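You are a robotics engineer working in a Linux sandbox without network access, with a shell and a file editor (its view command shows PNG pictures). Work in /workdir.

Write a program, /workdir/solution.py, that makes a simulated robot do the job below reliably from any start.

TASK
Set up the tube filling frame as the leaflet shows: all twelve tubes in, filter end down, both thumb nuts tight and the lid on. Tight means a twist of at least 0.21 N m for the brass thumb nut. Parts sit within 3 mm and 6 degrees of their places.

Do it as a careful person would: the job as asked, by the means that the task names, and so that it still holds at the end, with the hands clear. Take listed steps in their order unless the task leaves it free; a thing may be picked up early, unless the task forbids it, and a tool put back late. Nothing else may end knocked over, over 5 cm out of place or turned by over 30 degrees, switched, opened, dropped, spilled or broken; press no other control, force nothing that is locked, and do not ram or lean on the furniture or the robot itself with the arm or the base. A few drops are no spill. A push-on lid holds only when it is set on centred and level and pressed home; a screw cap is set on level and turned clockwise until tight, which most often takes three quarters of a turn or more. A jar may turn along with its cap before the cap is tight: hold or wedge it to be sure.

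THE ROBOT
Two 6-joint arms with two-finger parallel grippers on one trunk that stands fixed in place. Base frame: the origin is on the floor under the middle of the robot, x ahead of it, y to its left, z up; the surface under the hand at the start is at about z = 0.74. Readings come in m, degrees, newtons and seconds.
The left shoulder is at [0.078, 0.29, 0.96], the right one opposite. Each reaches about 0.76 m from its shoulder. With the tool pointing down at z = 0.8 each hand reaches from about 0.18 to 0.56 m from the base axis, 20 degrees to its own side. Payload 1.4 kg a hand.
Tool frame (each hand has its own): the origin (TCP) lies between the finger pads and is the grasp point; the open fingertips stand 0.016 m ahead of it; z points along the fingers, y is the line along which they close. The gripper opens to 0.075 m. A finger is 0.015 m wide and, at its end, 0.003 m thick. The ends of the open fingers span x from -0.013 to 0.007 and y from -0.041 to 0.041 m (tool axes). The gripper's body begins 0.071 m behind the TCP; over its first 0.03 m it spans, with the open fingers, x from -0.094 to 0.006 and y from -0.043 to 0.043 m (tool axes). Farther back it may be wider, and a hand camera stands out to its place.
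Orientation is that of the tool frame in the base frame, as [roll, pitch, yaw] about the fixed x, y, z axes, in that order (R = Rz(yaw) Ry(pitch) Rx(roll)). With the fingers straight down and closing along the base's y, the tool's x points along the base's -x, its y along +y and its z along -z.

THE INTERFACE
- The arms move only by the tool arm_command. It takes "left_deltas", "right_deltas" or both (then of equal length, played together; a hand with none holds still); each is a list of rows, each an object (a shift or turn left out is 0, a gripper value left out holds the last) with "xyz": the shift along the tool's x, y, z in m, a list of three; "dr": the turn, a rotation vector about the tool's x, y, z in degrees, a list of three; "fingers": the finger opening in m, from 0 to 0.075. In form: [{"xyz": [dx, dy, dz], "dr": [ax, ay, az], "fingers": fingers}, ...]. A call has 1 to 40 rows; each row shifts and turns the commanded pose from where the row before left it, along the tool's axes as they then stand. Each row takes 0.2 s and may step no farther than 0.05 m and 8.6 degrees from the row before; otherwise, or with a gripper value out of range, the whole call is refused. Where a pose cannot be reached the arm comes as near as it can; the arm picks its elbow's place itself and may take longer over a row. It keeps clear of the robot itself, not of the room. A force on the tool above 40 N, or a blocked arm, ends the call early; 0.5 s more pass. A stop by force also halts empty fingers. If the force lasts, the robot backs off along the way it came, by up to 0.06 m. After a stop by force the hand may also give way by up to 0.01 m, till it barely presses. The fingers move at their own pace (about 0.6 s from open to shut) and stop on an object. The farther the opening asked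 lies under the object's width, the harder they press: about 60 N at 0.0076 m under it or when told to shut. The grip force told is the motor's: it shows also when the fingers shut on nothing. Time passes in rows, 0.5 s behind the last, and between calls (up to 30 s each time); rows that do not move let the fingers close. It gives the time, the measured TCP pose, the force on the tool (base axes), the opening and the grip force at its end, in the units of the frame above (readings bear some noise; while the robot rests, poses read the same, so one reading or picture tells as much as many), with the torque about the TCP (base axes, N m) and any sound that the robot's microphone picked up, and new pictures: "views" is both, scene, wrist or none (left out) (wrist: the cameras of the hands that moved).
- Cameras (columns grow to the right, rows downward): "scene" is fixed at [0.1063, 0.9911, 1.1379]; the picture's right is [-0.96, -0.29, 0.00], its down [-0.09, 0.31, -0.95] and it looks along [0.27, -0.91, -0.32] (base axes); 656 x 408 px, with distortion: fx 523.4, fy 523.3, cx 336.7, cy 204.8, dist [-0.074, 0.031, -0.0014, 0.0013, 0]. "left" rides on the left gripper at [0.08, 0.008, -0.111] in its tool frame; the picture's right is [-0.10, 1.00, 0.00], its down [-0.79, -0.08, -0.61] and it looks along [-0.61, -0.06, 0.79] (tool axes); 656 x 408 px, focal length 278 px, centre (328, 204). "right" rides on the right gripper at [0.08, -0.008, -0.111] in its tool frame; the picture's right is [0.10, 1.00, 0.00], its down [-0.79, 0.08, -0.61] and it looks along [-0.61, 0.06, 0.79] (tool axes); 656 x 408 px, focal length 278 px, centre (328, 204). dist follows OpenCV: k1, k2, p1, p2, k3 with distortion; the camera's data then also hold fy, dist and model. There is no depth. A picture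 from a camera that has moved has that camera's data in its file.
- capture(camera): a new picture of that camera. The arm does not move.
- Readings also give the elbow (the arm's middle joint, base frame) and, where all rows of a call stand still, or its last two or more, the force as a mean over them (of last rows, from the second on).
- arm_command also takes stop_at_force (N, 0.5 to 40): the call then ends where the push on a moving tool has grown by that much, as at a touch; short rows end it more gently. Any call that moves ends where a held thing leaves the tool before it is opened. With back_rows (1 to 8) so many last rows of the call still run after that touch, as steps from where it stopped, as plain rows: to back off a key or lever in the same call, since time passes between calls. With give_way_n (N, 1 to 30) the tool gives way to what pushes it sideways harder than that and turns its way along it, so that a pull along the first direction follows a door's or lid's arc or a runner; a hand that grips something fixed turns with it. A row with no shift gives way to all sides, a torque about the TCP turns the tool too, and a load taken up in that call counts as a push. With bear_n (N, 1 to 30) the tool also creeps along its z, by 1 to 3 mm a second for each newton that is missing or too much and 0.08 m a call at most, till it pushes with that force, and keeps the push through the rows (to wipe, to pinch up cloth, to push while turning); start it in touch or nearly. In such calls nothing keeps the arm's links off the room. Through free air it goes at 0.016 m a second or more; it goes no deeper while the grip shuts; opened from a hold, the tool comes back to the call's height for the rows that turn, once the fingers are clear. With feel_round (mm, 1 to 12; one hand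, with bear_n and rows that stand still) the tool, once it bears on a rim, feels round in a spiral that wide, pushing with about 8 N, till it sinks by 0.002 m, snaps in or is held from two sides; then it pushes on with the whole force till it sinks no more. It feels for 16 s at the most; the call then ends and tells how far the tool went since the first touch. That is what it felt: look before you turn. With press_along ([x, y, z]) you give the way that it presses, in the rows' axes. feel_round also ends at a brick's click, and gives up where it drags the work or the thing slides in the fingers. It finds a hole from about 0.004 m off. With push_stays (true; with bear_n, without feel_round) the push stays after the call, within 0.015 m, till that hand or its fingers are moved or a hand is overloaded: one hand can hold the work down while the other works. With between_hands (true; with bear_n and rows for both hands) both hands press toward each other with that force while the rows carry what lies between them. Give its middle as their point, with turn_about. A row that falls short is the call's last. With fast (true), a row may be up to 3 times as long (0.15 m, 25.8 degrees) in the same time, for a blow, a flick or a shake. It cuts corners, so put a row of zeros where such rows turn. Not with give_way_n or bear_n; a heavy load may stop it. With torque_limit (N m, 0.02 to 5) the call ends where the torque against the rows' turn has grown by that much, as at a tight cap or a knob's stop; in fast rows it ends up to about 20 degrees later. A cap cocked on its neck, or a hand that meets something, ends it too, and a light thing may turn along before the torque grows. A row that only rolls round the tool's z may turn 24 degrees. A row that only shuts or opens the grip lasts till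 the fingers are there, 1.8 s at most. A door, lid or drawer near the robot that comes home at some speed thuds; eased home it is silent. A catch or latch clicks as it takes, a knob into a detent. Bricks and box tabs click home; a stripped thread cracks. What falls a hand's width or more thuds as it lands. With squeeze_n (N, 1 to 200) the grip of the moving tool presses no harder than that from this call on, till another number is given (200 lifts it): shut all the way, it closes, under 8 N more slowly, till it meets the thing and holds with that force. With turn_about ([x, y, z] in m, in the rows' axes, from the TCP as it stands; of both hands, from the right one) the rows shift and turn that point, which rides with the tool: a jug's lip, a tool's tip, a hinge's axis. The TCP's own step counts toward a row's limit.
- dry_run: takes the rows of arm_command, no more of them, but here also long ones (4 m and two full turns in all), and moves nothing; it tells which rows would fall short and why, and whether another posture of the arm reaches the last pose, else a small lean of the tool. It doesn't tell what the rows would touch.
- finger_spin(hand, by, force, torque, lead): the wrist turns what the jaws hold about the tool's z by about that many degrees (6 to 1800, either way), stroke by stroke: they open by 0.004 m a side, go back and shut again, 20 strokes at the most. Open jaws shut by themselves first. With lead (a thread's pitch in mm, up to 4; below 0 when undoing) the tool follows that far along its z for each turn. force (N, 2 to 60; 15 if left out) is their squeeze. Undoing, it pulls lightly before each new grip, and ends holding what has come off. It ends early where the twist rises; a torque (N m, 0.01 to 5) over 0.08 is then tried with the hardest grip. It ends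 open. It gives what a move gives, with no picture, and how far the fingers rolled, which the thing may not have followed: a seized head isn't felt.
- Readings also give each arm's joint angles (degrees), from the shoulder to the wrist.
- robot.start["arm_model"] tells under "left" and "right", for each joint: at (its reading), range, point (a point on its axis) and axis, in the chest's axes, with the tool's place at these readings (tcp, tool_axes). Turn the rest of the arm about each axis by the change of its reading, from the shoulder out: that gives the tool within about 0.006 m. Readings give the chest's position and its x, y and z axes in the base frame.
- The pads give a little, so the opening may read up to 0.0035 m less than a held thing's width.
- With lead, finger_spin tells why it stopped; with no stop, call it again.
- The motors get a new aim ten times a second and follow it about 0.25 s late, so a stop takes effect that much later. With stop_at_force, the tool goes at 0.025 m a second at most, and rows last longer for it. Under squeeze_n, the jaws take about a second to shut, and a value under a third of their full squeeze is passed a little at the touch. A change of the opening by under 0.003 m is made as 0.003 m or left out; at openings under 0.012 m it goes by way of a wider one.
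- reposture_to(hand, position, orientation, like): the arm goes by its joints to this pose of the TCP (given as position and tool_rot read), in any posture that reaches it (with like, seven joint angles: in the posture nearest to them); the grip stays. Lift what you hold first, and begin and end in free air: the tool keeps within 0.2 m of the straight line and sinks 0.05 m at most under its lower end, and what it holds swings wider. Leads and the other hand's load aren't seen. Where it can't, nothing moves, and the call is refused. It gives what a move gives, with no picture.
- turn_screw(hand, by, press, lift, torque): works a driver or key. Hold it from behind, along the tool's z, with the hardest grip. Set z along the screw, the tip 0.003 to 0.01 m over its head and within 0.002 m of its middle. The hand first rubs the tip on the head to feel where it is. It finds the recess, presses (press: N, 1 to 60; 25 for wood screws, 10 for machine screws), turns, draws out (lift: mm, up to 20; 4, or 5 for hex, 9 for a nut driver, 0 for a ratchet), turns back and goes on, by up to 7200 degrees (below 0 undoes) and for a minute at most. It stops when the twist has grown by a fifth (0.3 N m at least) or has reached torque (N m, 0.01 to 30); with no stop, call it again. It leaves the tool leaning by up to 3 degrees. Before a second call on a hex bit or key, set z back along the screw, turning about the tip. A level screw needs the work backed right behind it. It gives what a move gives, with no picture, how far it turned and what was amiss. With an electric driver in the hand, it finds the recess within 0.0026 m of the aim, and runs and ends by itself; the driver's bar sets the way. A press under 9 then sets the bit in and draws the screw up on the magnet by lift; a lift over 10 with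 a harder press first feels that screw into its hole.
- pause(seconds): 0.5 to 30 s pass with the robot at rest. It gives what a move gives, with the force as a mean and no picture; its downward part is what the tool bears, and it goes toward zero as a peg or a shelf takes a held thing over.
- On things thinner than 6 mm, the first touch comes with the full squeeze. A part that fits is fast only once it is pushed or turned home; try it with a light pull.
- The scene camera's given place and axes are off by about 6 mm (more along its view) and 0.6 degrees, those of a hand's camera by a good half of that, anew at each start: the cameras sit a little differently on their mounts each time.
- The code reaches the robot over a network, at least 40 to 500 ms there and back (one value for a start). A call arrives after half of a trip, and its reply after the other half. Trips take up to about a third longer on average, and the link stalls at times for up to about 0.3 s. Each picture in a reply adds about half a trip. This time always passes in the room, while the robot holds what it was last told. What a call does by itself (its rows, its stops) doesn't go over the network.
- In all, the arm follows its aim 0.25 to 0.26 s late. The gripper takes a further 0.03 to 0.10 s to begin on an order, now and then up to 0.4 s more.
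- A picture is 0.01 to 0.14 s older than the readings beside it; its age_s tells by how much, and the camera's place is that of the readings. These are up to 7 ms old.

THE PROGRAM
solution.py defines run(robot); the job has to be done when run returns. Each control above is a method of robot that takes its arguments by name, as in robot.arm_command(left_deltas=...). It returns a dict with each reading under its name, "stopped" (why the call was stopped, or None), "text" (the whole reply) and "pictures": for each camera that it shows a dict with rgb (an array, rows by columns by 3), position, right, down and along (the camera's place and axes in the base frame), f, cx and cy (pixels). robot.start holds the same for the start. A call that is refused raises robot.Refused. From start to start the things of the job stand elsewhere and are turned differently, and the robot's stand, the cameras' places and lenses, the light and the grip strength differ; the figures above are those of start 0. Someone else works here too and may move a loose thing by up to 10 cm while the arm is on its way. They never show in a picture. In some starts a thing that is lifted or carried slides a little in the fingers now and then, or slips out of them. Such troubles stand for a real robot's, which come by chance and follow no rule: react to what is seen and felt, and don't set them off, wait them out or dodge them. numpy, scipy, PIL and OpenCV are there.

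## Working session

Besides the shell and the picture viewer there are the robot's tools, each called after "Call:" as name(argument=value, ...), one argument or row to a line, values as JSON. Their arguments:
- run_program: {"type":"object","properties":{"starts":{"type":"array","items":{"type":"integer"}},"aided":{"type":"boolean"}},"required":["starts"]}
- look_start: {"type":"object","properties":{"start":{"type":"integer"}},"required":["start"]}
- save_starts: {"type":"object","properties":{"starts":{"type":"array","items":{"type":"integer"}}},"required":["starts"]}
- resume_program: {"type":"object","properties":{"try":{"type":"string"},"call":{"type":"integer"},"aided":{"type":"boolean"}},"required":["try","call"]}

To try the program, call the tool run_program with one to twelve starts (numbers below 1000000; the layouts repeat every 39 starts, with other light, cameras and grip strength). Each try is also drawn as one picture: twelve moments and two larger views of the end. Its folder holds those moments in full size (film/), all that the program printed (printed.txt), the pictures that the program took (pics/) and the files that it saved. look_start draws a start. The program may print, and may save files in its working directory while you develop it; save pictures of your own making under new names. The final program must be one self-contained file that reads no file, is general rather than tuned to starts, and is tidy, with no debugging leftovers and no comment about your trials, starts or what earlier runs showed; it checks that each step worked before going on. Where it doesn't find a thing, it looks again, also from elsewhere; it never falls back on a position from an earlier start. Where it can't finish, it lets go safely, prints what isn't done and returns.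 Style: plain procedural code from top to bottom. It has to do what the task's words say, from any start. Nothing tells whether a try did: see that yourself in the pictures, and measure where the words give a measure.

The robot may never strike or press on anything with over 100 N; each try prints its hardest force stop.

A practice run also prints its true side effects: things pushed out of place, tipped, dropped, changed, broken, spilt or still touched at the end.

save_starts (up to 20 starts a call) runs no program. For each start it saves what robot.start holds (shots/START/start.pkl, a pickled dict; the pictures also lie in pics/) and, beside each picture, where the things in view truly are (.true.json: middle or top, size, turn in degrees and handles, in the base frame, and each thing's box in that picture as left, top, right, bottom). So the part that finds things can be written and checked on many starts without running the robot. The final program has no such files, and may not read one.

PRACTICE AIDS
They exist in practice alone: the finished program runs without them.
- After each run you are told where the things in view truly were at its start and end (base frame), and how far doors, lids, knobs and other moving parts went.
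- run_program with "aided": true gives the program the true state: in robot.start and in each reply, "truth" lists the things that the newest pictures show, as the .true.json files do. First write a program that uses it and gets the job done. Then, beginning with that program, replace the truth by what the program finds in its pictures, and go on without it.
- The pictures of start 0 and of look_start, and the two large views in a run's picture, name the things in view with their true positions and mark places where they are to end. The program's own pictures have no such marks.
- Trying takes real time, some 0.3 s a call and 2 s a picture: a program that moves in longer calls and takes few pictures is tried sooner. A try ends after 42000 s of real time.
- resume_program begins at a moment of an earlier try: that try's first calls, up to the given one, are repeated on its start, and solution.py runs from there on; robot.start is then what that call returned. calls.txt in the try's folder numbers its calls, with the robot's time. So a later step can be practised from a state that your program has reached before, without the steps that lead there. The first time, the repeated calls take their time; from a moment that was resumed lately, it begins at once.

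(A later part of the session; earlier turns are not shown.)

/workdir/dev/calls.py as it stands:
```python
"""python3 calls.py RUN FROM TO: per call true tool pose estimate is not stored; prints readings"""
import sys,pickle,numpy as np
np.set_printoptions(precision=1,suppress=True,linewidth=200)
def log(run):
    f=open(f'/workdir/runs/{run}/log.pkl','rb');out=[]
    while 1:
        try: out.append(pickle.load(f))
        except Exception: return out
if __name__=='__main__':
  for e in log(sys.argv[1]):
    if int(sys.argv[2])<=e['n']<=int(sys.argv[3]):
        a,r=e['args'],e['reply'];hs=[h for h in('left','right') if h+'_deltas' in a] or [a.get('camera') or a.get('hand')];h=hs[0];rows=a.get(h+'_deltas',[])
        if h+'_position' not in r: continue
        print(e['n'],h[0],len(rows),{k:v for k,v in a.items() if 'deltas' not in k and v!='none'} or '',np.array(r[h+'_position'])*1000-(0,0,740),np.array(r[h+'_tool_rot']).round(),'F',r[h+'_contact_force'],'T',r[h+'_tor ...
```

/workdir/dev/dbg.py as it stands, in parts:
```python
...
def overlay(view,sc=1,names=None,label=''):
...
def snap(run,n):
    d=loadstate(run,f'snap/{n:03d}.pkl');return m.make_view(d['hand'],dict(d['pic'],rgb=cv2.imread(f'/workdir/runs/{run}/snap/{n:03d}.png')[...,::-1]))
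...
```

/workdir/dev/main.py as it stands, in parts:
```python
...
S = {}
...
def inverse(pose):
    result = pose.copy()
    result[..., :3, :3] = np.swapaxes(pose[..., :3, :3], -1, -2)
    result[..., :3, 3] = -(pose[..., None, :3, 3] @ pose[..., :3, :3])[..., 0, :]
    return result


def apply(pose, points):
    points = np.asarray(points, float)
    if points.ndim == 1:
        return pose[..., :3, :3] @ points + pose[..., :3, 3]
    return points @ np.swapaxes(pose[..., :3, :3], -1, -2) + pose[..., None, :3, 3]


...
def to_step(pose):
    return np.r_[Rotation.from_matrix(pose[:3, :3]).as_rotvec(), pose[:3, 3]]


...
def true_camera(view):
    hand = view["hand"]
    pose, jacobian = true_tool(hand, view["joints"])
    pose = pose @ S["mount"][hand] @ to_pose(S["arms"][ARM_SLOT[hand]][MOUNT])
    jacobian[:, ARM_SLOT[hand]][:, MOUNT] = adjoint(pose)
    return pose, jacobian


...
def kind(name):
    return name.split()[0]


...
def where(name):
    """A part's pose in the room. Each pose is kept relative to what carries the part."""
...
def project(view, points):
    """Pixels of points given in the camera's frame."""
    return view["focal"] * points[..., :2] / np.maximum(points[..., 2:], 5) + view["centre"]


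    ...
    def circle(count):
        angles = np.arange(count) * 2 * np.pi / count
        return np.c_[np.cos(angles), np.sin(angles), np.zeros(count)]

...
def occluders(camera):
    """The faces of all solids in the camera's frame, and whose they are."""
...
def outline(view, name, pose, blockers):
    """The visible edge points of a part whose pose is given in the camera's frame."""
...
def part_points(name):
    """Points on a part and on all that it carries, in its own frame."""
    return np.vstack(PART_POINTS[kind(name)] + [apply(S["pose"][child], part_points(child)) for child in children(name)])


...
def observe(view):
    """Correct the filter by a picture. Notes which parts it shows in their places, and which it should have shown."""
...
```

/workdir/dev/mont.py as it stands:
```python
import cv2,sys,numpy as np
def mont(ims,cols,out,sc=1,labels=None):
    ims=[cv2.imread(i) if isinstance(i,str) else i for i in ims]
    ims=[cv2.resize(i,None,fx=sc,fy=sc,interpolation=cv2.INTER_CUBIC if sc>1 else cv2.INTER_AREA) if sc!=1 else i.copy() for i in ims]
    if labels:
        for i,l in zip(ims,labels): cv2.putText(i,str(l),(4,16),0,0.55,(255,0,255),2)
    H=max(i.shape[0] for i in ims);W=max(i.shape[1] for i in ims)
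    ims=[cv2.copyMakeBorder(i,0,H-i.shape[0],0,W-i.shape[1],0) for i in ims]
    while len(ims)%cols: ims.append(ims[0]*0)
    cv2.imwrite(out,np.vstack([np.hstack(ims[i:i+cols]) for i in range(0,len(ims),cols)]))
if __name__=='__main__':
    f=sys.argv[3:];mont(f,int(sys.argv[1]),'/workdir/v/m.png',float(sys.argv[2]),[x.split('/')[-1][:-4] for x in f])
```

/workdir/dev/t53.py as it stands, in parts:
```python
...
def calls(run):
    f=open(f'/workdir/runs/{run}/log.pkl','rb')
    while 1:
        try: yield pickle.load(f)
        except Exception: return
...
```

View /workdir/v/m.png

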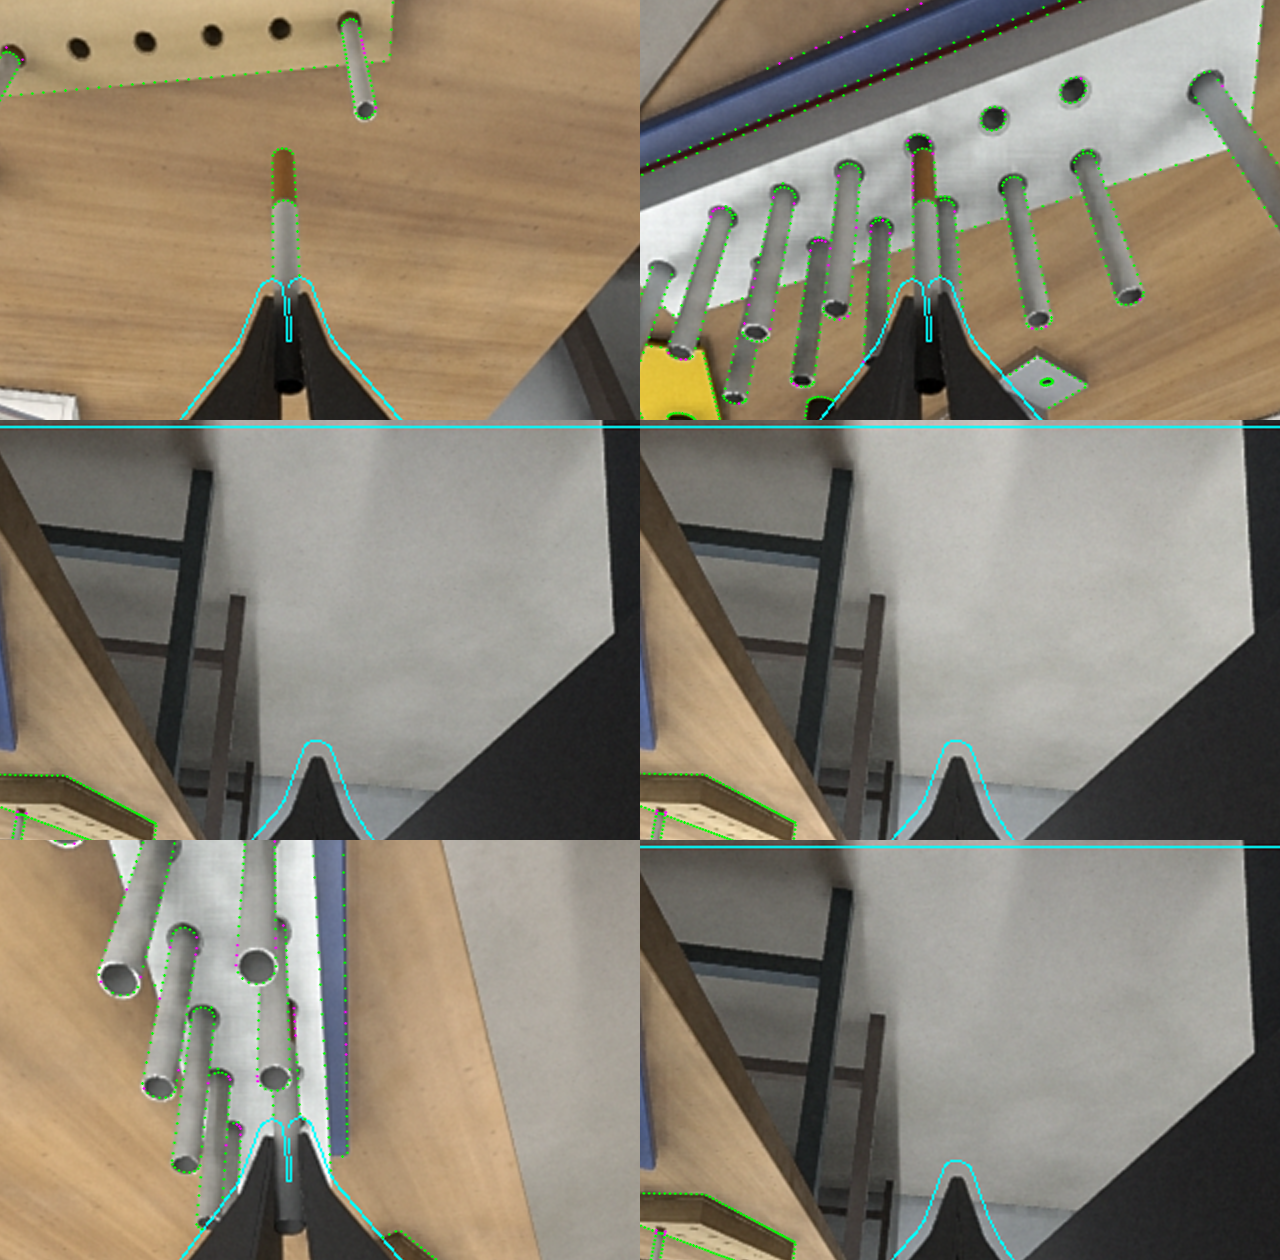

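```bash
cd /workdir/dev; export PYTHONPATH=.:$PYTHONPATH; cat > t65.py <<'E'
"""overlays cropped about a part: t65.py RUN name scale half n.."""
import sys
from dbg import *
run,name,sc,half=sys.argv[1],sys.argv[2],float(sys.argv[3]),int(sys.argv[4]);ims=[]
for n in map(int,sys.argv[5:]):
    v=snap(run,n);m.picture=lambda h:{};p0=m.where(name)[:3,3];m.observe(v);im=overlay(v,sc)
    C=m.true_camera(v)[0];c=m.project(v,m.apply(m.inverse(C)@m.where(name),m.part_points(m.kind(name) and name).mean(0)[None]))[0]
    L=m.outline(v,name,m.inverse(C)@m.where(name),m.occluders(C))
    for u in L['pixels']: cv2.circle(im,tuple(np.int32(((u+.5)*sc-.5)*8)),8,(0,0,255),-1,cv2.LINE_AA,3)
    im=cv2.getRectSubPix(im,(int(2*half*sc),int(2*half*sc)),tuple(map(float,c*sc)));cv2.putText(im,f'{n} {v["shares"][name]}'[:9],(4,14),0,.5,(0,255,255),1);ims.append(im)
    print(n,v['hand'],p0,m.where(name)[:3,3],v['shares'][name],m.to_step(m.S['pose'][name])*np.r_[[57.3]*3,1,1,1])
mont(ims,3,'/workdir/v/m.png')
E
python3 t65.py 041_start215 "tube 9" 3.5 65 164 168 171 174 176 180
```

```text
164 right [443.69  76.4   57.12] [439.63  79.25  57.23] 0.7777777777777778 [-118.94 -119.41   15.57   25.53   -0.24   84.44]
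168 right [443.24  76.01  60.22] [438.43  77.69  54.79] 0.7096504793693365 [-119.79 -120.28   14.56   29.04   -0.01   82.77]
171 right [441.07  76.57  57.87] [442.05  78.66  53.86] 0.8206965106756853 [-118.74 -119.13   15.71   20.99   -0.57   86.02]
174 right [430.2   77.41  46.08] [430.21  77.43  46.09] 0.17642938355741367 [-118.72 -118.98   19.33   23.74    9.54   85.69]
176 right [442.65  74.94  57.78] [441.19  66.86  67.05] 0.6296489043435358 [-117.56 -117.63   21.09   28.79    8.05   74.59]
180 right [443.12  75.09  57.31] [443.02  74.77  56.62] 0.8276177207322873 [-118.82 -118.75   15.87   21.01   -0.39   85.97]
```

View /workdir/v/m.png

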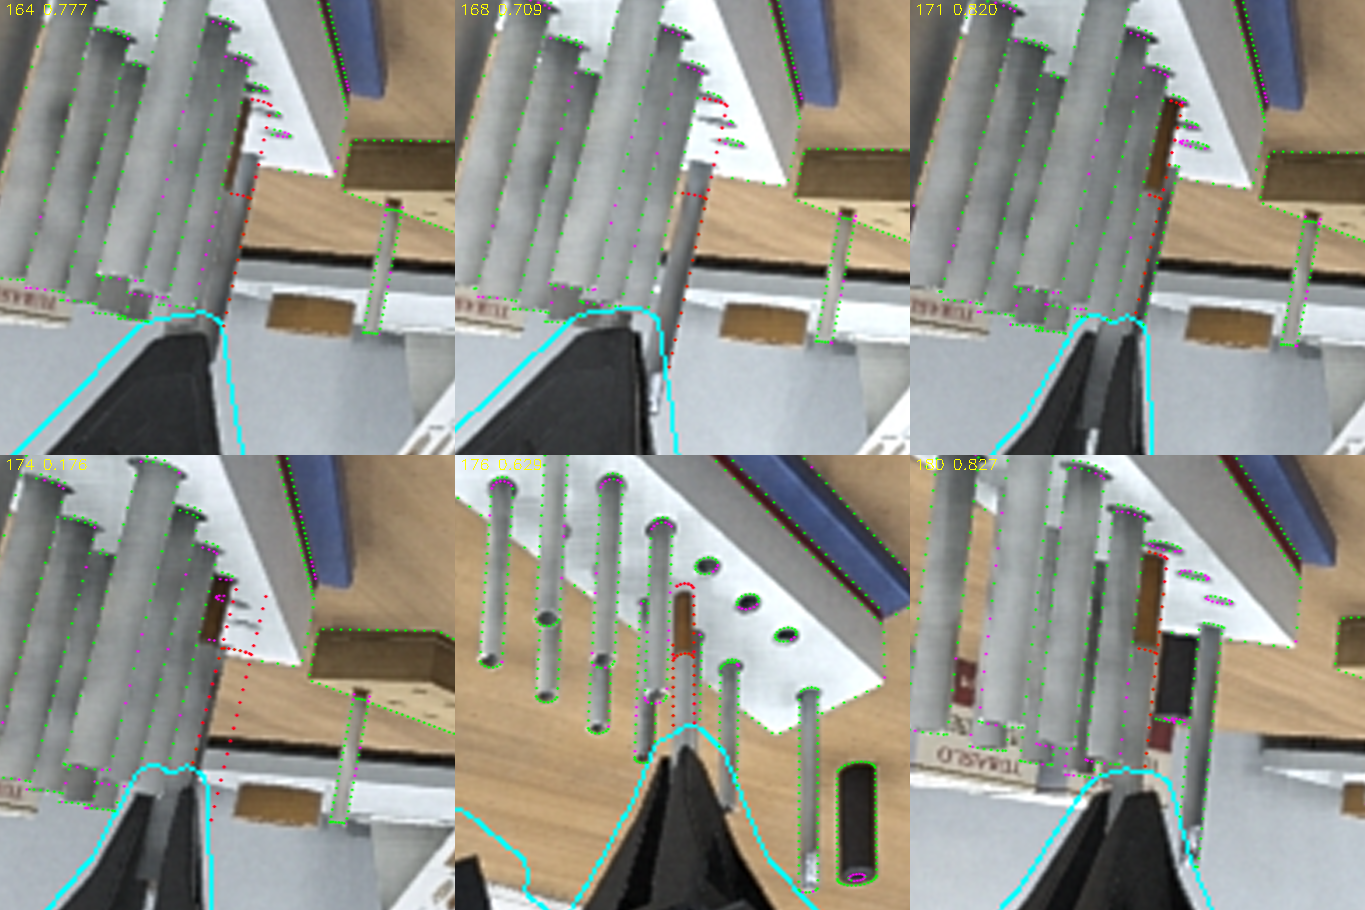

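```bash
cd /workdir; grep -h -B3 "RAISE out of reach" runs/041_*/trace.txt runs/040_*/trace.txt | cut -c1-200 | head -50; cd dev; export PYTHONPATH=.:$PYTHONPATH; cat > t66.py <<'E'
import glob,os,numpy as np,calls
np.set_printoptions(precision=0,suppress=True,linewidth=200)
for r in sorted(glob.glob('/workdir/runs/04[01]*')):
    r=os.path.basename(r);L=calls.log(r)
    for i,e in enumerate(L):
        if 'out of reach' in e['reply'].get('text',''):
            h=[h for h in('left','right') if h+'_deltas' in e['args']][0]
            print(r,e['n'],h,np.degrees(L[i+1]['aim'][h] if 0 else e['aim'][h]),np.degrees(e['slack'][h]),e['reply'][h+'_joint angles'])
E
python3 t66.py
```

```text
c627 p232 t1331     err tray [ -0.3  -0.4 -11.5] side 0.8 top -9.6 F [-0.1 -0.7 -1.1]
c628 p232 t1334    let_go right tray base <449,59,126> #6
c629 p232 t1336       ! right hand out of reach, approached as far as the arm can: row 1 (row 1: the arm can't take that pose from this posture; short by 0.0 m and 3.0 degrees)
c630 p232 t1337     RAISE out of reach
--
c475 p190 t1047     err tray [ 0.6  0.3 -9.1] side 0.7 top -8.2 F [-0.3  0.1 -0.9]
c476 p190 t1050    let_go right tray base <387,68,126> #6
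c477 p190 t1052       ! right hand out of reach, approached as far as the arm can: row 1 (row 1: the arm can't take that pose from this posture; short by 0.0 m and 3.0 degrees)
c478 p190 t1053     RAISE out of reach
--
c592 p227 t1406     grip left nut 1 True
c593 p227 t1409      = None open 27.0 grip 59.6 F [1.9, -2.4, 0.4] T [0.0, -0.01, -0.05]
c597 p227 t1417       ! left hand out of reach, approached as far as the arm can: row 1 (row 1: the arm can't take that pose from this posture; short by 0.0 m and 3.0 degrees)
c598 p227 t1418     RAISE out of reach
--
c708 p249 t1751     grip left nut 2 True
c709 p249 t1753      = None open 26.7 grip 59.6 F [-6.3, 4.2, -0.3] T [0.0, 0.0, -0.05]
c713 p249 t1761       ! left hand out of reach, approached as far as the arm can: row 1 (row 1: the arm can't take that pose from this posture; short by 0.0 m and 3.0 degrees)
c714 p249 t1762     RAISE out of reach
--
c662 p232 t1383     grip left nut 1 True
c663 p232 t1385      = None open 26.9 grip 55.4 F [-5.9, 5.3, -0.6] T [-0.18, -0.01, -0.05]
c667 p232 t1393       ! left hand out of reach, approached as far as the arm can: row 1 (row 1: the arm can't take that pose from this posture; short by 0.0 m and 3.0 degrees)
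c668 p232 t1394     RAISE out of reach
--
c492 p198 t914     err tray [  0.5  -0.  -10.9] side 0.6 top -10.7 F [-1.2 -0.3 -1.6]
c493 p198 t916    let_go right tray base <380,72,126> #6
c494 p198 t918       ! right hand out of reach, approached as far as the arm can: row 1 (row 1: the arm can't take that pose from this posture; short by 0.0 m and 3.0 degrees)
c494 p198 t918     RAISE out of reach
040_start196 494 right [56. 29. 92. 31. 26. 39.] [-0.  0.  0. -0.  0.  0.] [56.1, 29.0, 0.0, 92.5, 33.6, 114.0, 39.0]
041_start215 629 right [ 34.  29.  96.  16. -24. -25.] [-0.  0.  0. -0.  0.  0.] [34.0, 29.2, 0.0, 96.0, 19.3, 66.2, -26.0]
041_start216 477 right [55. 30. 96. 21. 29. 35.] [-0.  0.  0. -0. -0.  0.] [54.8, 29.3, 0.0, 96.7, 21.8, 119.1, 35.0]
041_start216 597 left [-42.  16. 102.  62.   1. -74.] [-0.  0. -0. -0. -0.  0.] [42.2, 17.0, 0.0, 101.3, 62.6, 87.9, 76.5]
041_start216 713 left [-27.  48.  52.  70. -11. -56.] [ 0. -0.  0. -0.  0.  0.] [26.9, 47.6, 0.0, 52.0, 71.5, 101.6, 58.4]
041_start222 667 left [-41.  36.  71.  71.  -7. -77.] [-0. -0. -0. -0. -0.  0.] [40.5, 36.7, 0.0, 71.2, 72.1, 96.6, 79.0]
```

```bash
cd /workdir/dev; export PYTHONPATH=.:$PYTHONPATH; python3 calls.py 041_start215 628 632 | cut -c1-200;python3 calls.py 041_start216 593 599 | cut -c1-200; grep -A14 "persist tighten" ../runs/041_start216/trace.txt | grep -E " = " | cut -c1-150 | head -5; grep -hE " = \(" ../runs/041_start2{14,18,19,23,25}/trace.txt | grep -E "0\.[0-9]+ -?0\." | cut -d'=' -f2 | cut -c1-120
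```

```text
628 r 7 {'stop_at_force': 28} [436.   14.2 144.4] [ 177.   42. -114.] F [-2.3, -3.3, 1.2] T [0.08, -0.03, 0.17] o55.8 45.6 
629 r 4  [435.9  13.6 144.2] [ 177.   42. -114.] F [-0.8, -0.4, -0.3] T [-0.01, 0.02, 0.04] o74.5 0.1 
630 r 0 {'hand': 'right', 'position': [0.4359, 0.0136, 0.8842], 'orientation': [176.9, 41.7, -113.5], 'like': [34.0, 29.2, 0.0, 96.0, 19.3, 66.2, -26.0]} [436.   13.5 144.2] [ 177.   42. -114.] F [-1.
631 l 2  [374.5 198.5 306.1] [-179.   38.  163.] F [0.7, 0.4, 0.0] T [0.09, 0.07, -0.01] o0.0 26.7 
632 r 6  [436.1  13.1 184.3] [ 177.   42. -113.] F [-0.4, -0.5, -2.2] T [0.03, -0.07, 0.03] o74.5 0.1 
593 l 6 {'squeeze_n': 200} [269.7  43.1 170.9] [ 179.   -3. -131.] F [1.9, -2.4, 0.4] T [0.0, -0.01, -0.05] o27.0 59.6 
594 l 6 {'torque_limit': 0.55} [269.6  43.7 170.4] [ 179.   -2. -134.] F [-4.3, 2.5, 0.8] T [-0.22, -0.14, 0.33] o27.0 60.4 
595 l 7 {'torque_limit': 0.55} [269.5  43.2 170.8] [ 179.   -2. -140.] F [-6.5, 4.0, -1.6] T [-0.12, -0.01, 0.41] o27.0 59.7 
596 l 6 {'torque_limit': 0.55} [269.6  43.6 171.2] [ 180.   -2. -146.] F [2.7, -3.4, -0.2] T [0.09, 0.18, 0.41] o27.0 60.1 
597 l 3  [269.5  43.8 170.7] [ 180.   -2. -146.] F [-1.9, 1.3, -0.1] T [0.01, 0.02, -0.01] o39.0 0.0 
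598 l 0 {'hand': 'left', 'position': [0.2695, 0.0438, 0.9107], 'orientation': [179.6, -2.3, -145.7], 'like': [42.2, 17.0, 0.0, 101.3, 62.6, 87.9, 76.5]} [269.3  43.7 170.8] [ 180.   -2. -146.] F [-0.3
599 l 6  [268.5  45.3 210.6] [ 180.   -2. -146.] F [1.4, -0.6, -2.9] T [-0.02, -0.03, 0.03] o39.0 0.1 
c543 p215 t1188      = None open 27.4 grip 17.4 F [-0.2, 0.4, 0.4] T [0.01, -0.05, -0.03]
c545 p215 t1196     = (np.float64(3.4), '0.06') open 39.4 G 0.2 F [2.5, -3.6, 0.0] T [0.04, 0.02, 0.05]
c548 p216 t1207      = None open 27.4 grip 17.9 F [3.5, -4.3, -0.3] T [0.15, 0.09, -0.1]
c550 p216 t1215     = (np.float64(3.4), '0.09') open 39.4 G 0.0 F [2.2, -3.9, 0.3] T [0.03, 0.04, 0.02]
c624 p233 t1491      = None open 27.4 grip 16.6 F [-3.3, 1.7, -0.1] T [-0.06, -0.05, 0.0]
 (np.float64(0.3), '0.34 0.44 0.47') open 38.9 G 0.0 F [-1.7, -1.6, -0.4] T [0.01, 0.02, 0.04]
 (np.float64(0.6), '0.21 0.37 0.31 0.45 0.41 0.33 0.42') open 38.9 G 0.2 F [-4.5, 2.6, -1.4] T [0.04, 0.02, 0.04]
 (np.float64(0.4), '0.30 0.36 0.42 0.43') open 38.9 G 0.1 F [-1.5, -3.4, -1.1] T [0.1, 0.04, 0.02]
 (np.float64(0.3), '0.30 0.45 0.44') open 38.9 G 0.0 F [2.0, 1.1, 1.4] T [0.02, 0.04, 0.05]
 (np.float64(0.5), '0.27 0.36 0.42 0.37 0.31 0.43') open 38.6 G 0.0 F [-2.4, 3.5, -2.2] T [0.01, -0.05, 0.03]
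 (np.float64(0.3), '0.29 0.46 0.50') open 38.9 G 0.1 F [-3.0, 1.3, 0.8] T [-0.02, 0.01, 0.04]
 (np.float64(0.3), '0.28 0.48 0.58') open 38.7 G 0.0 F [1.1, 1.1, -1.2] T [0.01, 0.01, 0.06]
 (np.float64(0.3), '0.33 0.47 0.60') open 38.7 G 0.1 F [3.1, -1.1, -0.8] T [0.05, 0.01, 0.03]
 (np.float64(0.3), '0.30 0.43 0.50') open 38.7 G 0.1 F [-3.2, 3.6, -1.5] T [-0.06, 0.03, 0.02]
 (np.float64(0.3), '0.26 0.40 0.42') open 38.7 G 0.2 F [1.7, -1.2, 0.4] T [0.03, 0.0, 0.08]
```

```bash
cd /workdir; sed -n '/^def detect/,$p' src/b_see.py; grep -n "^def \|^[A-Z_, ]* = " src/b_see.py
```

```text
def detect(views, name, rest=np.eye(4), near=(520, 50), radius=720):
    """Search pictures for a part that rests on the table, and take it into the filter."""
    best = (0, remember())
    if name == "rack" and name not in S["pose"]:
        set_pose(name, None, flat(-2000, 0), on_table(1, 1))
        for tube, (x, y) in zip(TUBES, RACK_HOLES):
            set_pose(tube, name, where(name) @ shift(x, y, 6), spread((0.3, 0.3, 1), 0.3))
    prepared = remember()
    for pose in candidates(views, name, rest, near, radius):
        set_pose(name, None, pose, on_table(3, 6 if len(views) == 1 else 4))
        nearest = sorted(views, key=lambda view: length(view["camera"][:3, 3] - pose[:3, 3]))
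        shares = []
        for view in nearest:
            if len(views) > 1:
                revisit(view)
            shares += [fit(view, member) for member in family(name)[::-1]]
        share = np.mean([each for each in shares if each is not None] or [0])
        if share > max(best[0], 0.7 if name == "rack" else 0.78 if len(views) == 1 else 0.55):
            best = (share, remember())
        S.update({key: value.copy() for key, value in prepared.items()})
    S.update(best[1])
    return best[0]


4:FINGER = np.array([(16, 7, -5, 1.4), (-12, 8, -32, 5.9), (-20, 8, -40, 8.7), (-38, 8, -60, 16.2), (-52, 8, -94, 21.9),
7:HAND_BOXES = (((-96, -45, -85), (6, 45, -62)), ((-94, -22, -107), (-73, 22, -85)), ((-73, -29, -150), (-15, 29, -85)),
10:ARM_BALLS = ([(1, (0, 0, z), 50) for z in (90, 180, 264)] + [(2, (-60, 0, z), 42) for z in (20, 75, 130, 185)]
14:def corners(low, high):
18:def hand_pieces(hand, opening):
27:def arm_balls(hand, angles):
35:def ramp(values, low, high):
39:def colour_maps(hand, rgb):
60:def project(view, points):
65:def robot_mask(view):
83:def make_view(hand, picture):
92:def note_camera(view):
96:def pixel_index(view, pixels):
101:def edge_table(part):
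134:def face_table(part):
145:EDGES = {part: edge_table(part) for part in SOLIDS}
146:FACES = {part: face_table(part) for part in SOLIDS}
149:def occluders(camera):
161:def hidden(blockers, points, owners):
170:def edge_rows(name, eye):
201:def outline(view, name, pose, blockers):
220:def sample(image, pixels):
225:def find_edges(view, line, reach):
246:def relative(view, name):
253:def coarse_step(view, lines, pose, covariance):
278:def match(view, name, pose, covariance, step, blockers, reaches):
300:def fitting_share(line, fitting):
308:def fit(view, name, needed=0.6, search=False):
338:def shrink(cross, covariance, information):
343:def revisit(view):
349:def solve_afresh(views, prior, play):
374:def remember():
378:def probes(name, rest):
392:def tube_probes(places, gaps):
397:def known_pixels(view, skip):
412:def colour_score(views, masks, tries, colour, inside, around, wood_share=0.0):
428:def candidates(views, name, rest, near, radius):
471:def detect(views, name, rest=np.eye(4), near=(520, 50), radius=720):
```

```bash
cd /workdir/dev; export PYTHONPATH=.:$PYTHONPATH; python3 sim2.py 34 77 79 83 | cut -c1-150; sed -n 378,470p ../src/b_see.py
```

```text
34:231 31s 276M 76c stage:rlid stage:rnut 1 stage:lsleeve 1 tow:base168 tow:base144 st10.1 RETRY(the pad is out of reach) RETRY(the pad is out of reac
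77:221 33s 277M 76c stage:rnut 1 stage:rsleeve 1 tow:base72 tow:base192 tow:base120 st2.3 RETRY(the pad is out of reach) RETRY(the pad is out of reach
79:226 40s 284M 311c stage:rsleeve 1 tow:base168 tow:base168 st8.0 stage:lblock tow:pad240 l:pad(drop23) l:block(drop41) r:sleeve 1 r:sleeve 2 RETRY(t
83:232 23s 285M 44c tow:base192 tow:base192 st7.4 RETRY(the pad is out of reach) RETRY(the pad is out of reach) RETRY(the pad is out of reach) RETRY(t
def probes(name, rest):
    """Points on a resting part's colour, and points round it (x, y, outward x and y, near and far height)."""
    _, colour, x, y, half_x, half_y, bottom, top = SOLIDS[kind(name)][0]
    box = apply(rest, corners((x - half_x, y - half_y, bottom), (x + half_x, y + half_y, top)))
    (x, y, _), half, top = box.mean(0), np.ptp(box, axis=0) / 2, box[:, 2].max()
    xs, ys = (np.linspace(-1, 1, 2 + int(h / 12)) * max(0.62 * h, h - 6) if h > 5 else [0] for h in half[:2])
    inside = [(x + u, y + v, top - 1) for u in xs for v in ys]
    if half[2] > 20:
        inside += [(x, y, z) for z in np.linspace(5, top - 12, 6)]
    around = [(x + u, y + k * (half[1] + 7), 0, k, 0, top) for u in xs for k in (-1, 1)]
    around += [(x + k * (half[0] + 7), y + v, k, 0, 0, top) for v in ys for k in (-1, 1)]
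    return colour, np.array(inside), np.array(around)


def tube_probes(places, gaps):
    return (PALE, np.array([(x, y, z) for x, y in places for z in (45, 70, 98)]),
            np.array([(x, y, 0, 0, 60, 60) for x, y in gaps]))


def known_pixels(view, skip):
    """The pixels that the robot or parts other than these hide."""
    mask = view["mask"].astype(np.uint8)
    to_camera = inverse(true_camera(view)[0])
    for name in S["pose"]:
        for _, _, x, y, half_x, half_y, bottom, top in SOLIDS[kind(name)] if name not in skip else ():
            box = corners((x - half_x, y - half_y, bottom), (x + half_x, y + half_y, top))
            box = apply(to_camera @ where(name), box)
            if box[:, 2].min() > 20:
                hull = cv2.convexHull(project(view, box).round().astype(np.int32))
                cv2.fillConvexPoly(mask, hull, 1)
                cv2.polylines(mask, [hull], True, 1, 2)
    return mask > 0


def colour_score(views, masks, tries, colour, inside, around, wood_share=0.0):
    """How well parts at these places (x, y, yaw) agree with the colours of the pictures."""
    poses, sums = flat(*tries.T).astype(np.float32), np.zeros((4, len(tries)))
    backs = inverse(poses)
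    for view, mask in zip(views, masks):
        seen_from = inverse(view["camera"]).astype(np.float32) @ poses
        facing = ((apply(backs, view["camera"][:3, 3])[:, None, :2] - around[:, :2]) * around[:, 2:4]).sum(2) > 0
        ring = np.dstack([np.tile(around[:, :2], (len(tries), 1, 1)), np.where(facing, around[:, 4], around[:, 5])])
        on, off = (pixel_index(view, project(view, apply(seen_from, points))) for points in (inside, ring))
        clear = (1 - view["maps"][colour][off]) * (1 - wood_share + wood_share * view["maps"][WOOD][off])
        weight = np.minimum(1, 400 / length(seen_from[:, :3, 3])) ** 3
        sums += weight * np.array([(view["maps"][colour][on] * ~mask[on]).mean(1), (~mask[on]).mean(1),
                                   (clear * ~mask[off]).mean(1), (~mask[off]).mean(1)])
    return sums[0] / (sums[1] + 0.4 * np.maximum(1 - sums[1], 0.3)) * (sums[2] + 0.06) / (sums[3] + 0.1)


def candidates(views, name, rest, near, radius):
    """Likely poses of a part on the table by its colour, best first. The rack is known by its tubes."""
    if name == "rack" and not children(name):
        return []
    if name == "rack":
        places = np.array([S["pose"][tube][:2, 3] for tube in children(name)])
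        pattern = tube_probes(places, [(x, y) for x in (-112, -96, -64, -32, 0, 32, 64, 96, 112) for y in (-18, 18)])
    else:
        pattern = probes(name, rest) + (0.6,)
    masks, spots = [known_pixels(view, family(name)) for view in views], []
    for view, mask in zip(views, masks):
        camera, (rows, columns) = view["camera"], np.nonzero((view["maps"][pattern[0]] > 0.6) & ~mask)
        rays = np.c_[(np.c_[columns, rows] - view["centre"]) / view["focal"], np.ones(len(rows))] @ camera[:3, :3].T
        hits = camera[:2, 3] + rays[:, :2] * (camera[2, 3] - pattern[1][:, 2].mean()) / np.maximum(-rays[:, 2:], 1e-3)
        spots.append(hits[(length(hits - near) < radius) & (length(hits - camera[:2, 3]) < 2.2 * camera[2, 3])])
    spots = np.vstack(spots)
    if S["inland"] is not None:
        spots = spots[S["inland"][cells(spots)] > (0 if name == "rack" else -35)]
    spots = np.unique((spots / 4).round() @ (1, 1j)) * 4
    if len(spots) < 4:
        return []
    random = S["random"]
    spots = np.c_[spots.real, spots.imag, np.zeros(len(spots))]
    if name == "rack":
        single = tube_probes([(0, 0)], [(-11, 0), (11, 0), (0, -11), (0, 11)])
        spots = spots[np.argsort(-colour_score(views, masks, spots, *single))[:80]]
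    tries = spots[random.integers(len(spots), size=8000)] + random.uniform(-np.pi, np.pi, (8000, 1)) * (0, 0, 1)
    if name == "rack":
        tries[:, :2] = (flat(*tries.T) @ shift(*-places[random.integers(len(places), size=8000)].T))[:, :2, 3]
    for width in (12, 8, 5, 3, 2, 1, 0):
        score = colour_score(views, masks, tries, *pattern)
        order, best = np.argsort(-score), []
        while len(order) and len(best) < 8:
            best.append(order[0])
            order = order[length(tries[order, :2] - tries[order[0], :2]) > 25]
        result = [flat(*tries[i]) @ rest for i in best if score[i] > max(0.35, 0.8 * score.max())]
        noise = random.normal(size=(60 * len(best), 3)) * (width, width, width / 70)
        tries = np.r_[tries[best], np.repeat(tries[best], 60, 0) + noise]
    if name == "rack" and result:
        result[1:1] = [result[0] @ shift(x) for x in (-32, 32, -64, 64)]
    return result[:7 if name == "rack" else 3]
```

View /workdir/v/m.png

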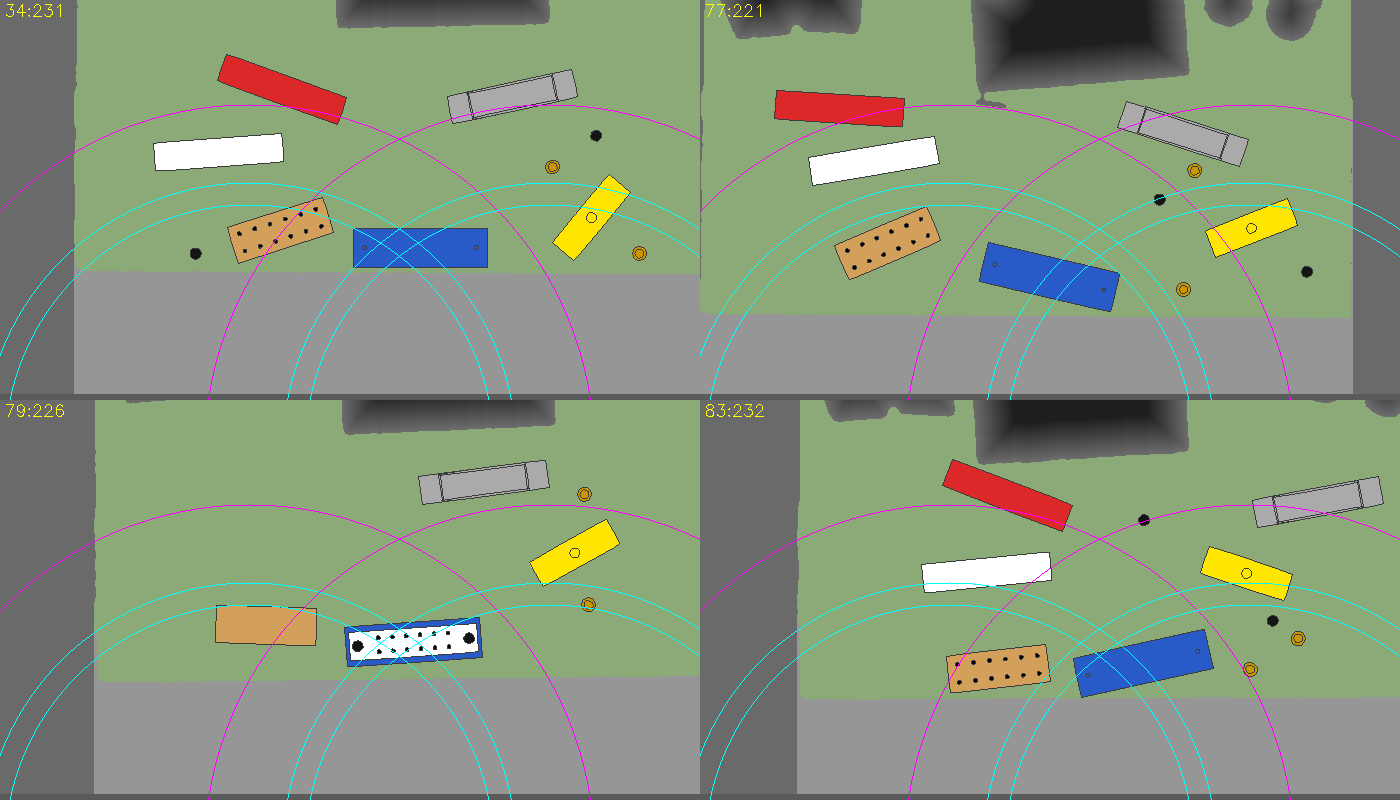

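```bash
cd /workdir; for f in runs/03[2-9]*/trace.txt runs/04*/trace.txt; do awk -v f=$f '/ pick /{n++; p=$5" "$6" "$7; k[$6]++} /left the tool/ && /!/{print substr(f,6,12), "lift", n, p}' $f; done; cat runs/03[5-7]*/trace.txt runs/04*/trace.txt | awk '/ pick /{k[$6]++} END{for(i in k) print i,k[i]}'; grep -E -A1 "detect \(\{" runs/037*/trace.txt runs/04*/trace.txt | grep -vE "^--" | cut -c6-130 | head -50
```

```text
035_start202 lift 2 left pad <-47,0,19>
036_start198 lift 1 right lid (<0,0,28>,<0,0,28>)
037_start215 lift 19 left nut 1
037_start232 lift 4 left block (<27,-0,23>,<27,-0,23>)
039_start221 lift 1 right nut 1
039_start226 lift 1 right nut 1
040_start204 lift 21 right lid (<-3,3,30>,<-3,3,30>)
041_start218 lift 2 left block (<-1,0,23>,<-1,0,23>)
041_start219 lift 21 right nut 2
041_start223 lift 1 left pad (<2,0,18>,<2,0,18>)
041_start223 lift 20 right nut 2
nut 90
block 67
pad 51
lid 49
tube 450
tray 47
sleeve 104
037_start199/trace.txt:c89 p27 t220     detect ({}) base <0,0,0> [505.4 162.6] 130
037_start199/trace.txt-c89 p27 t220      = 0
037_start199/trace.txt:c96 p30 t240      detect ({}) rack <0,0,0> [501.6 361.9] 130
037_start199/trace.txt-c96 p30 t240       = 0.93
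037_start199/trace.txt:c116 p31 t273     detect ({}) base <0,0,0> [490.3 125.8] 130
037_start199/trace.txt-c116 p31 t273      = 0
037_start199/trace.txt:c268 p66 t596     detect ({}) lid <0,0,0> [ 616.1 -164.2] 130
037_start199/trace.txt-c268 p66 t596      = 0
037_start199/trace.txt:c1043 p355 t1775       detect ({}) base <0,0,0> [401.7  77.1] 130
037_start199/trace.txt-c1043 p355 t1775        = 0
037_start215/trace.txt:c610 p216 t1184    detect ({}) base <0,0,0> [517.4 191.4] 130
037_start215/trace.txt-c610 p216 t1184     = 0
037_start215/trace.txt:c732 p267 t1397    detect ({}) base <0,0,0> [516.6 189.5] 130
037_start215/trace.txt-c732 p267 t1397     = 0
037_start215/trace.txt:c732 p267 t1397    detect ({}) nut 2 <0,0,0> [ 765.  -197.6] 130
037_start215/trace.txt-c732 p267 t1397     = 0
037_start215/trace.txt:c734 p269 t1402     detect ({}) nut 2 <0,0,0> [ 765.  -197.6] 130
037_start215/trace.txt-c734 p269 t1402      = 0
037_start215/trace.txt:c735 p270 t1406     detect ({}) nut 2 <0,0,0> [ 765.  -197.6] 130
037_start215/trace.txt-c735 p270 t1406      = 0
037_start217/trace.txt:c574 p203 t1163    detect ({}) rack <0,0,0> [472.5 285.4] 130
037_start217/trace.txt-c574 p203 t1163     = 0
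037_start220/trace.txt:c186 p50 t448    detect ({}) block <0,0,0> [507.6 600.5] 130
037_start220/trace.txt-c186 p50 t448     = 0.95
037_start220/trace.txt:c409 p136 t839     detect ({}) rack <0,0,0> [486.1 390.8] 130
037_start220/trace.txt-c409 p136 t839      = 0
037_start221/trace.txt:c751 p268 t1791    detect ({}) base <0,0,0> [412.6 117.5] 130
037_start221/trace.txt-c751 p268 t1791     = 0
037_start221/trace.txt:c756 p269 t1805    detect ({}) base <0,0,0> [412.6 117.5] 130
037_start221/trace.txt-c756 p269 t1805     = 0
037_start224/trace.txt:c231 p84 t554      detect ({}) base <0,0,0> [370.1 -50.3] 130
037_start224/trace.txt-c231 p84 t554       = 0
037_start224/trace.txt:c504 p200 t1043     detect ({}) nut 1 <0,0,0> [473.9 -27.7] 130
037_start224/trace.txt-c504 p200 t1043      = 0
037_start224/trace.txt:c505 p201 t1043      detect ({}) nut 1 <0,0,0> [473.9 -27.7] 130
037_start224/trace.txt-c505 p201 t1043       = 0
037_start224/trace.txt:c522 p207 t1082      detect ({}) nut 1 <0,0,0> [474.  -27.7] 130
037_start224/trace.txt-c522 p207 t1082       = 0
037_start224/trace.txt:c524 p209 t1086      detect ({}) nut 1 <0,0,0> [474.1 -27.7] 130
037_start224/trace.txt-c524 p209 t1086       = 0
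037_start224/trace.txt:c598 p237 t1243    detect ({}) tray <0,0,0> [ 649.9 -181.5] 130
037_start224/trace.txt-c598 p237 t1243     = 0
037_start224/trace.txt:c600 p238 t1250     detect ({}) tray <0,0,0> [ 649.9 -181.5] 130
037_start224/trace.txt-c600 p238 t1250      = 0.95
037_start224/trace.txt:c603 p239 t1260    detect ({}) base <0,0,0> [369.8 -49.8] 130
037_start224/trace.txt-c603 p239 t1260     = 0
037_start224/trace.txt:c611 p240 t1277    detect ({}) base <0,0,0> [369.9 -49.8] 130
037_start224/trace.txt-c611 p240 t1277     = 0
037_start224/trace.txt:c614 p242 t1293    detect ({}) rack <0,0,0> [398.9 274.1] 130
037_start224/trace.txt-c614 p242 t1293     = 0
```

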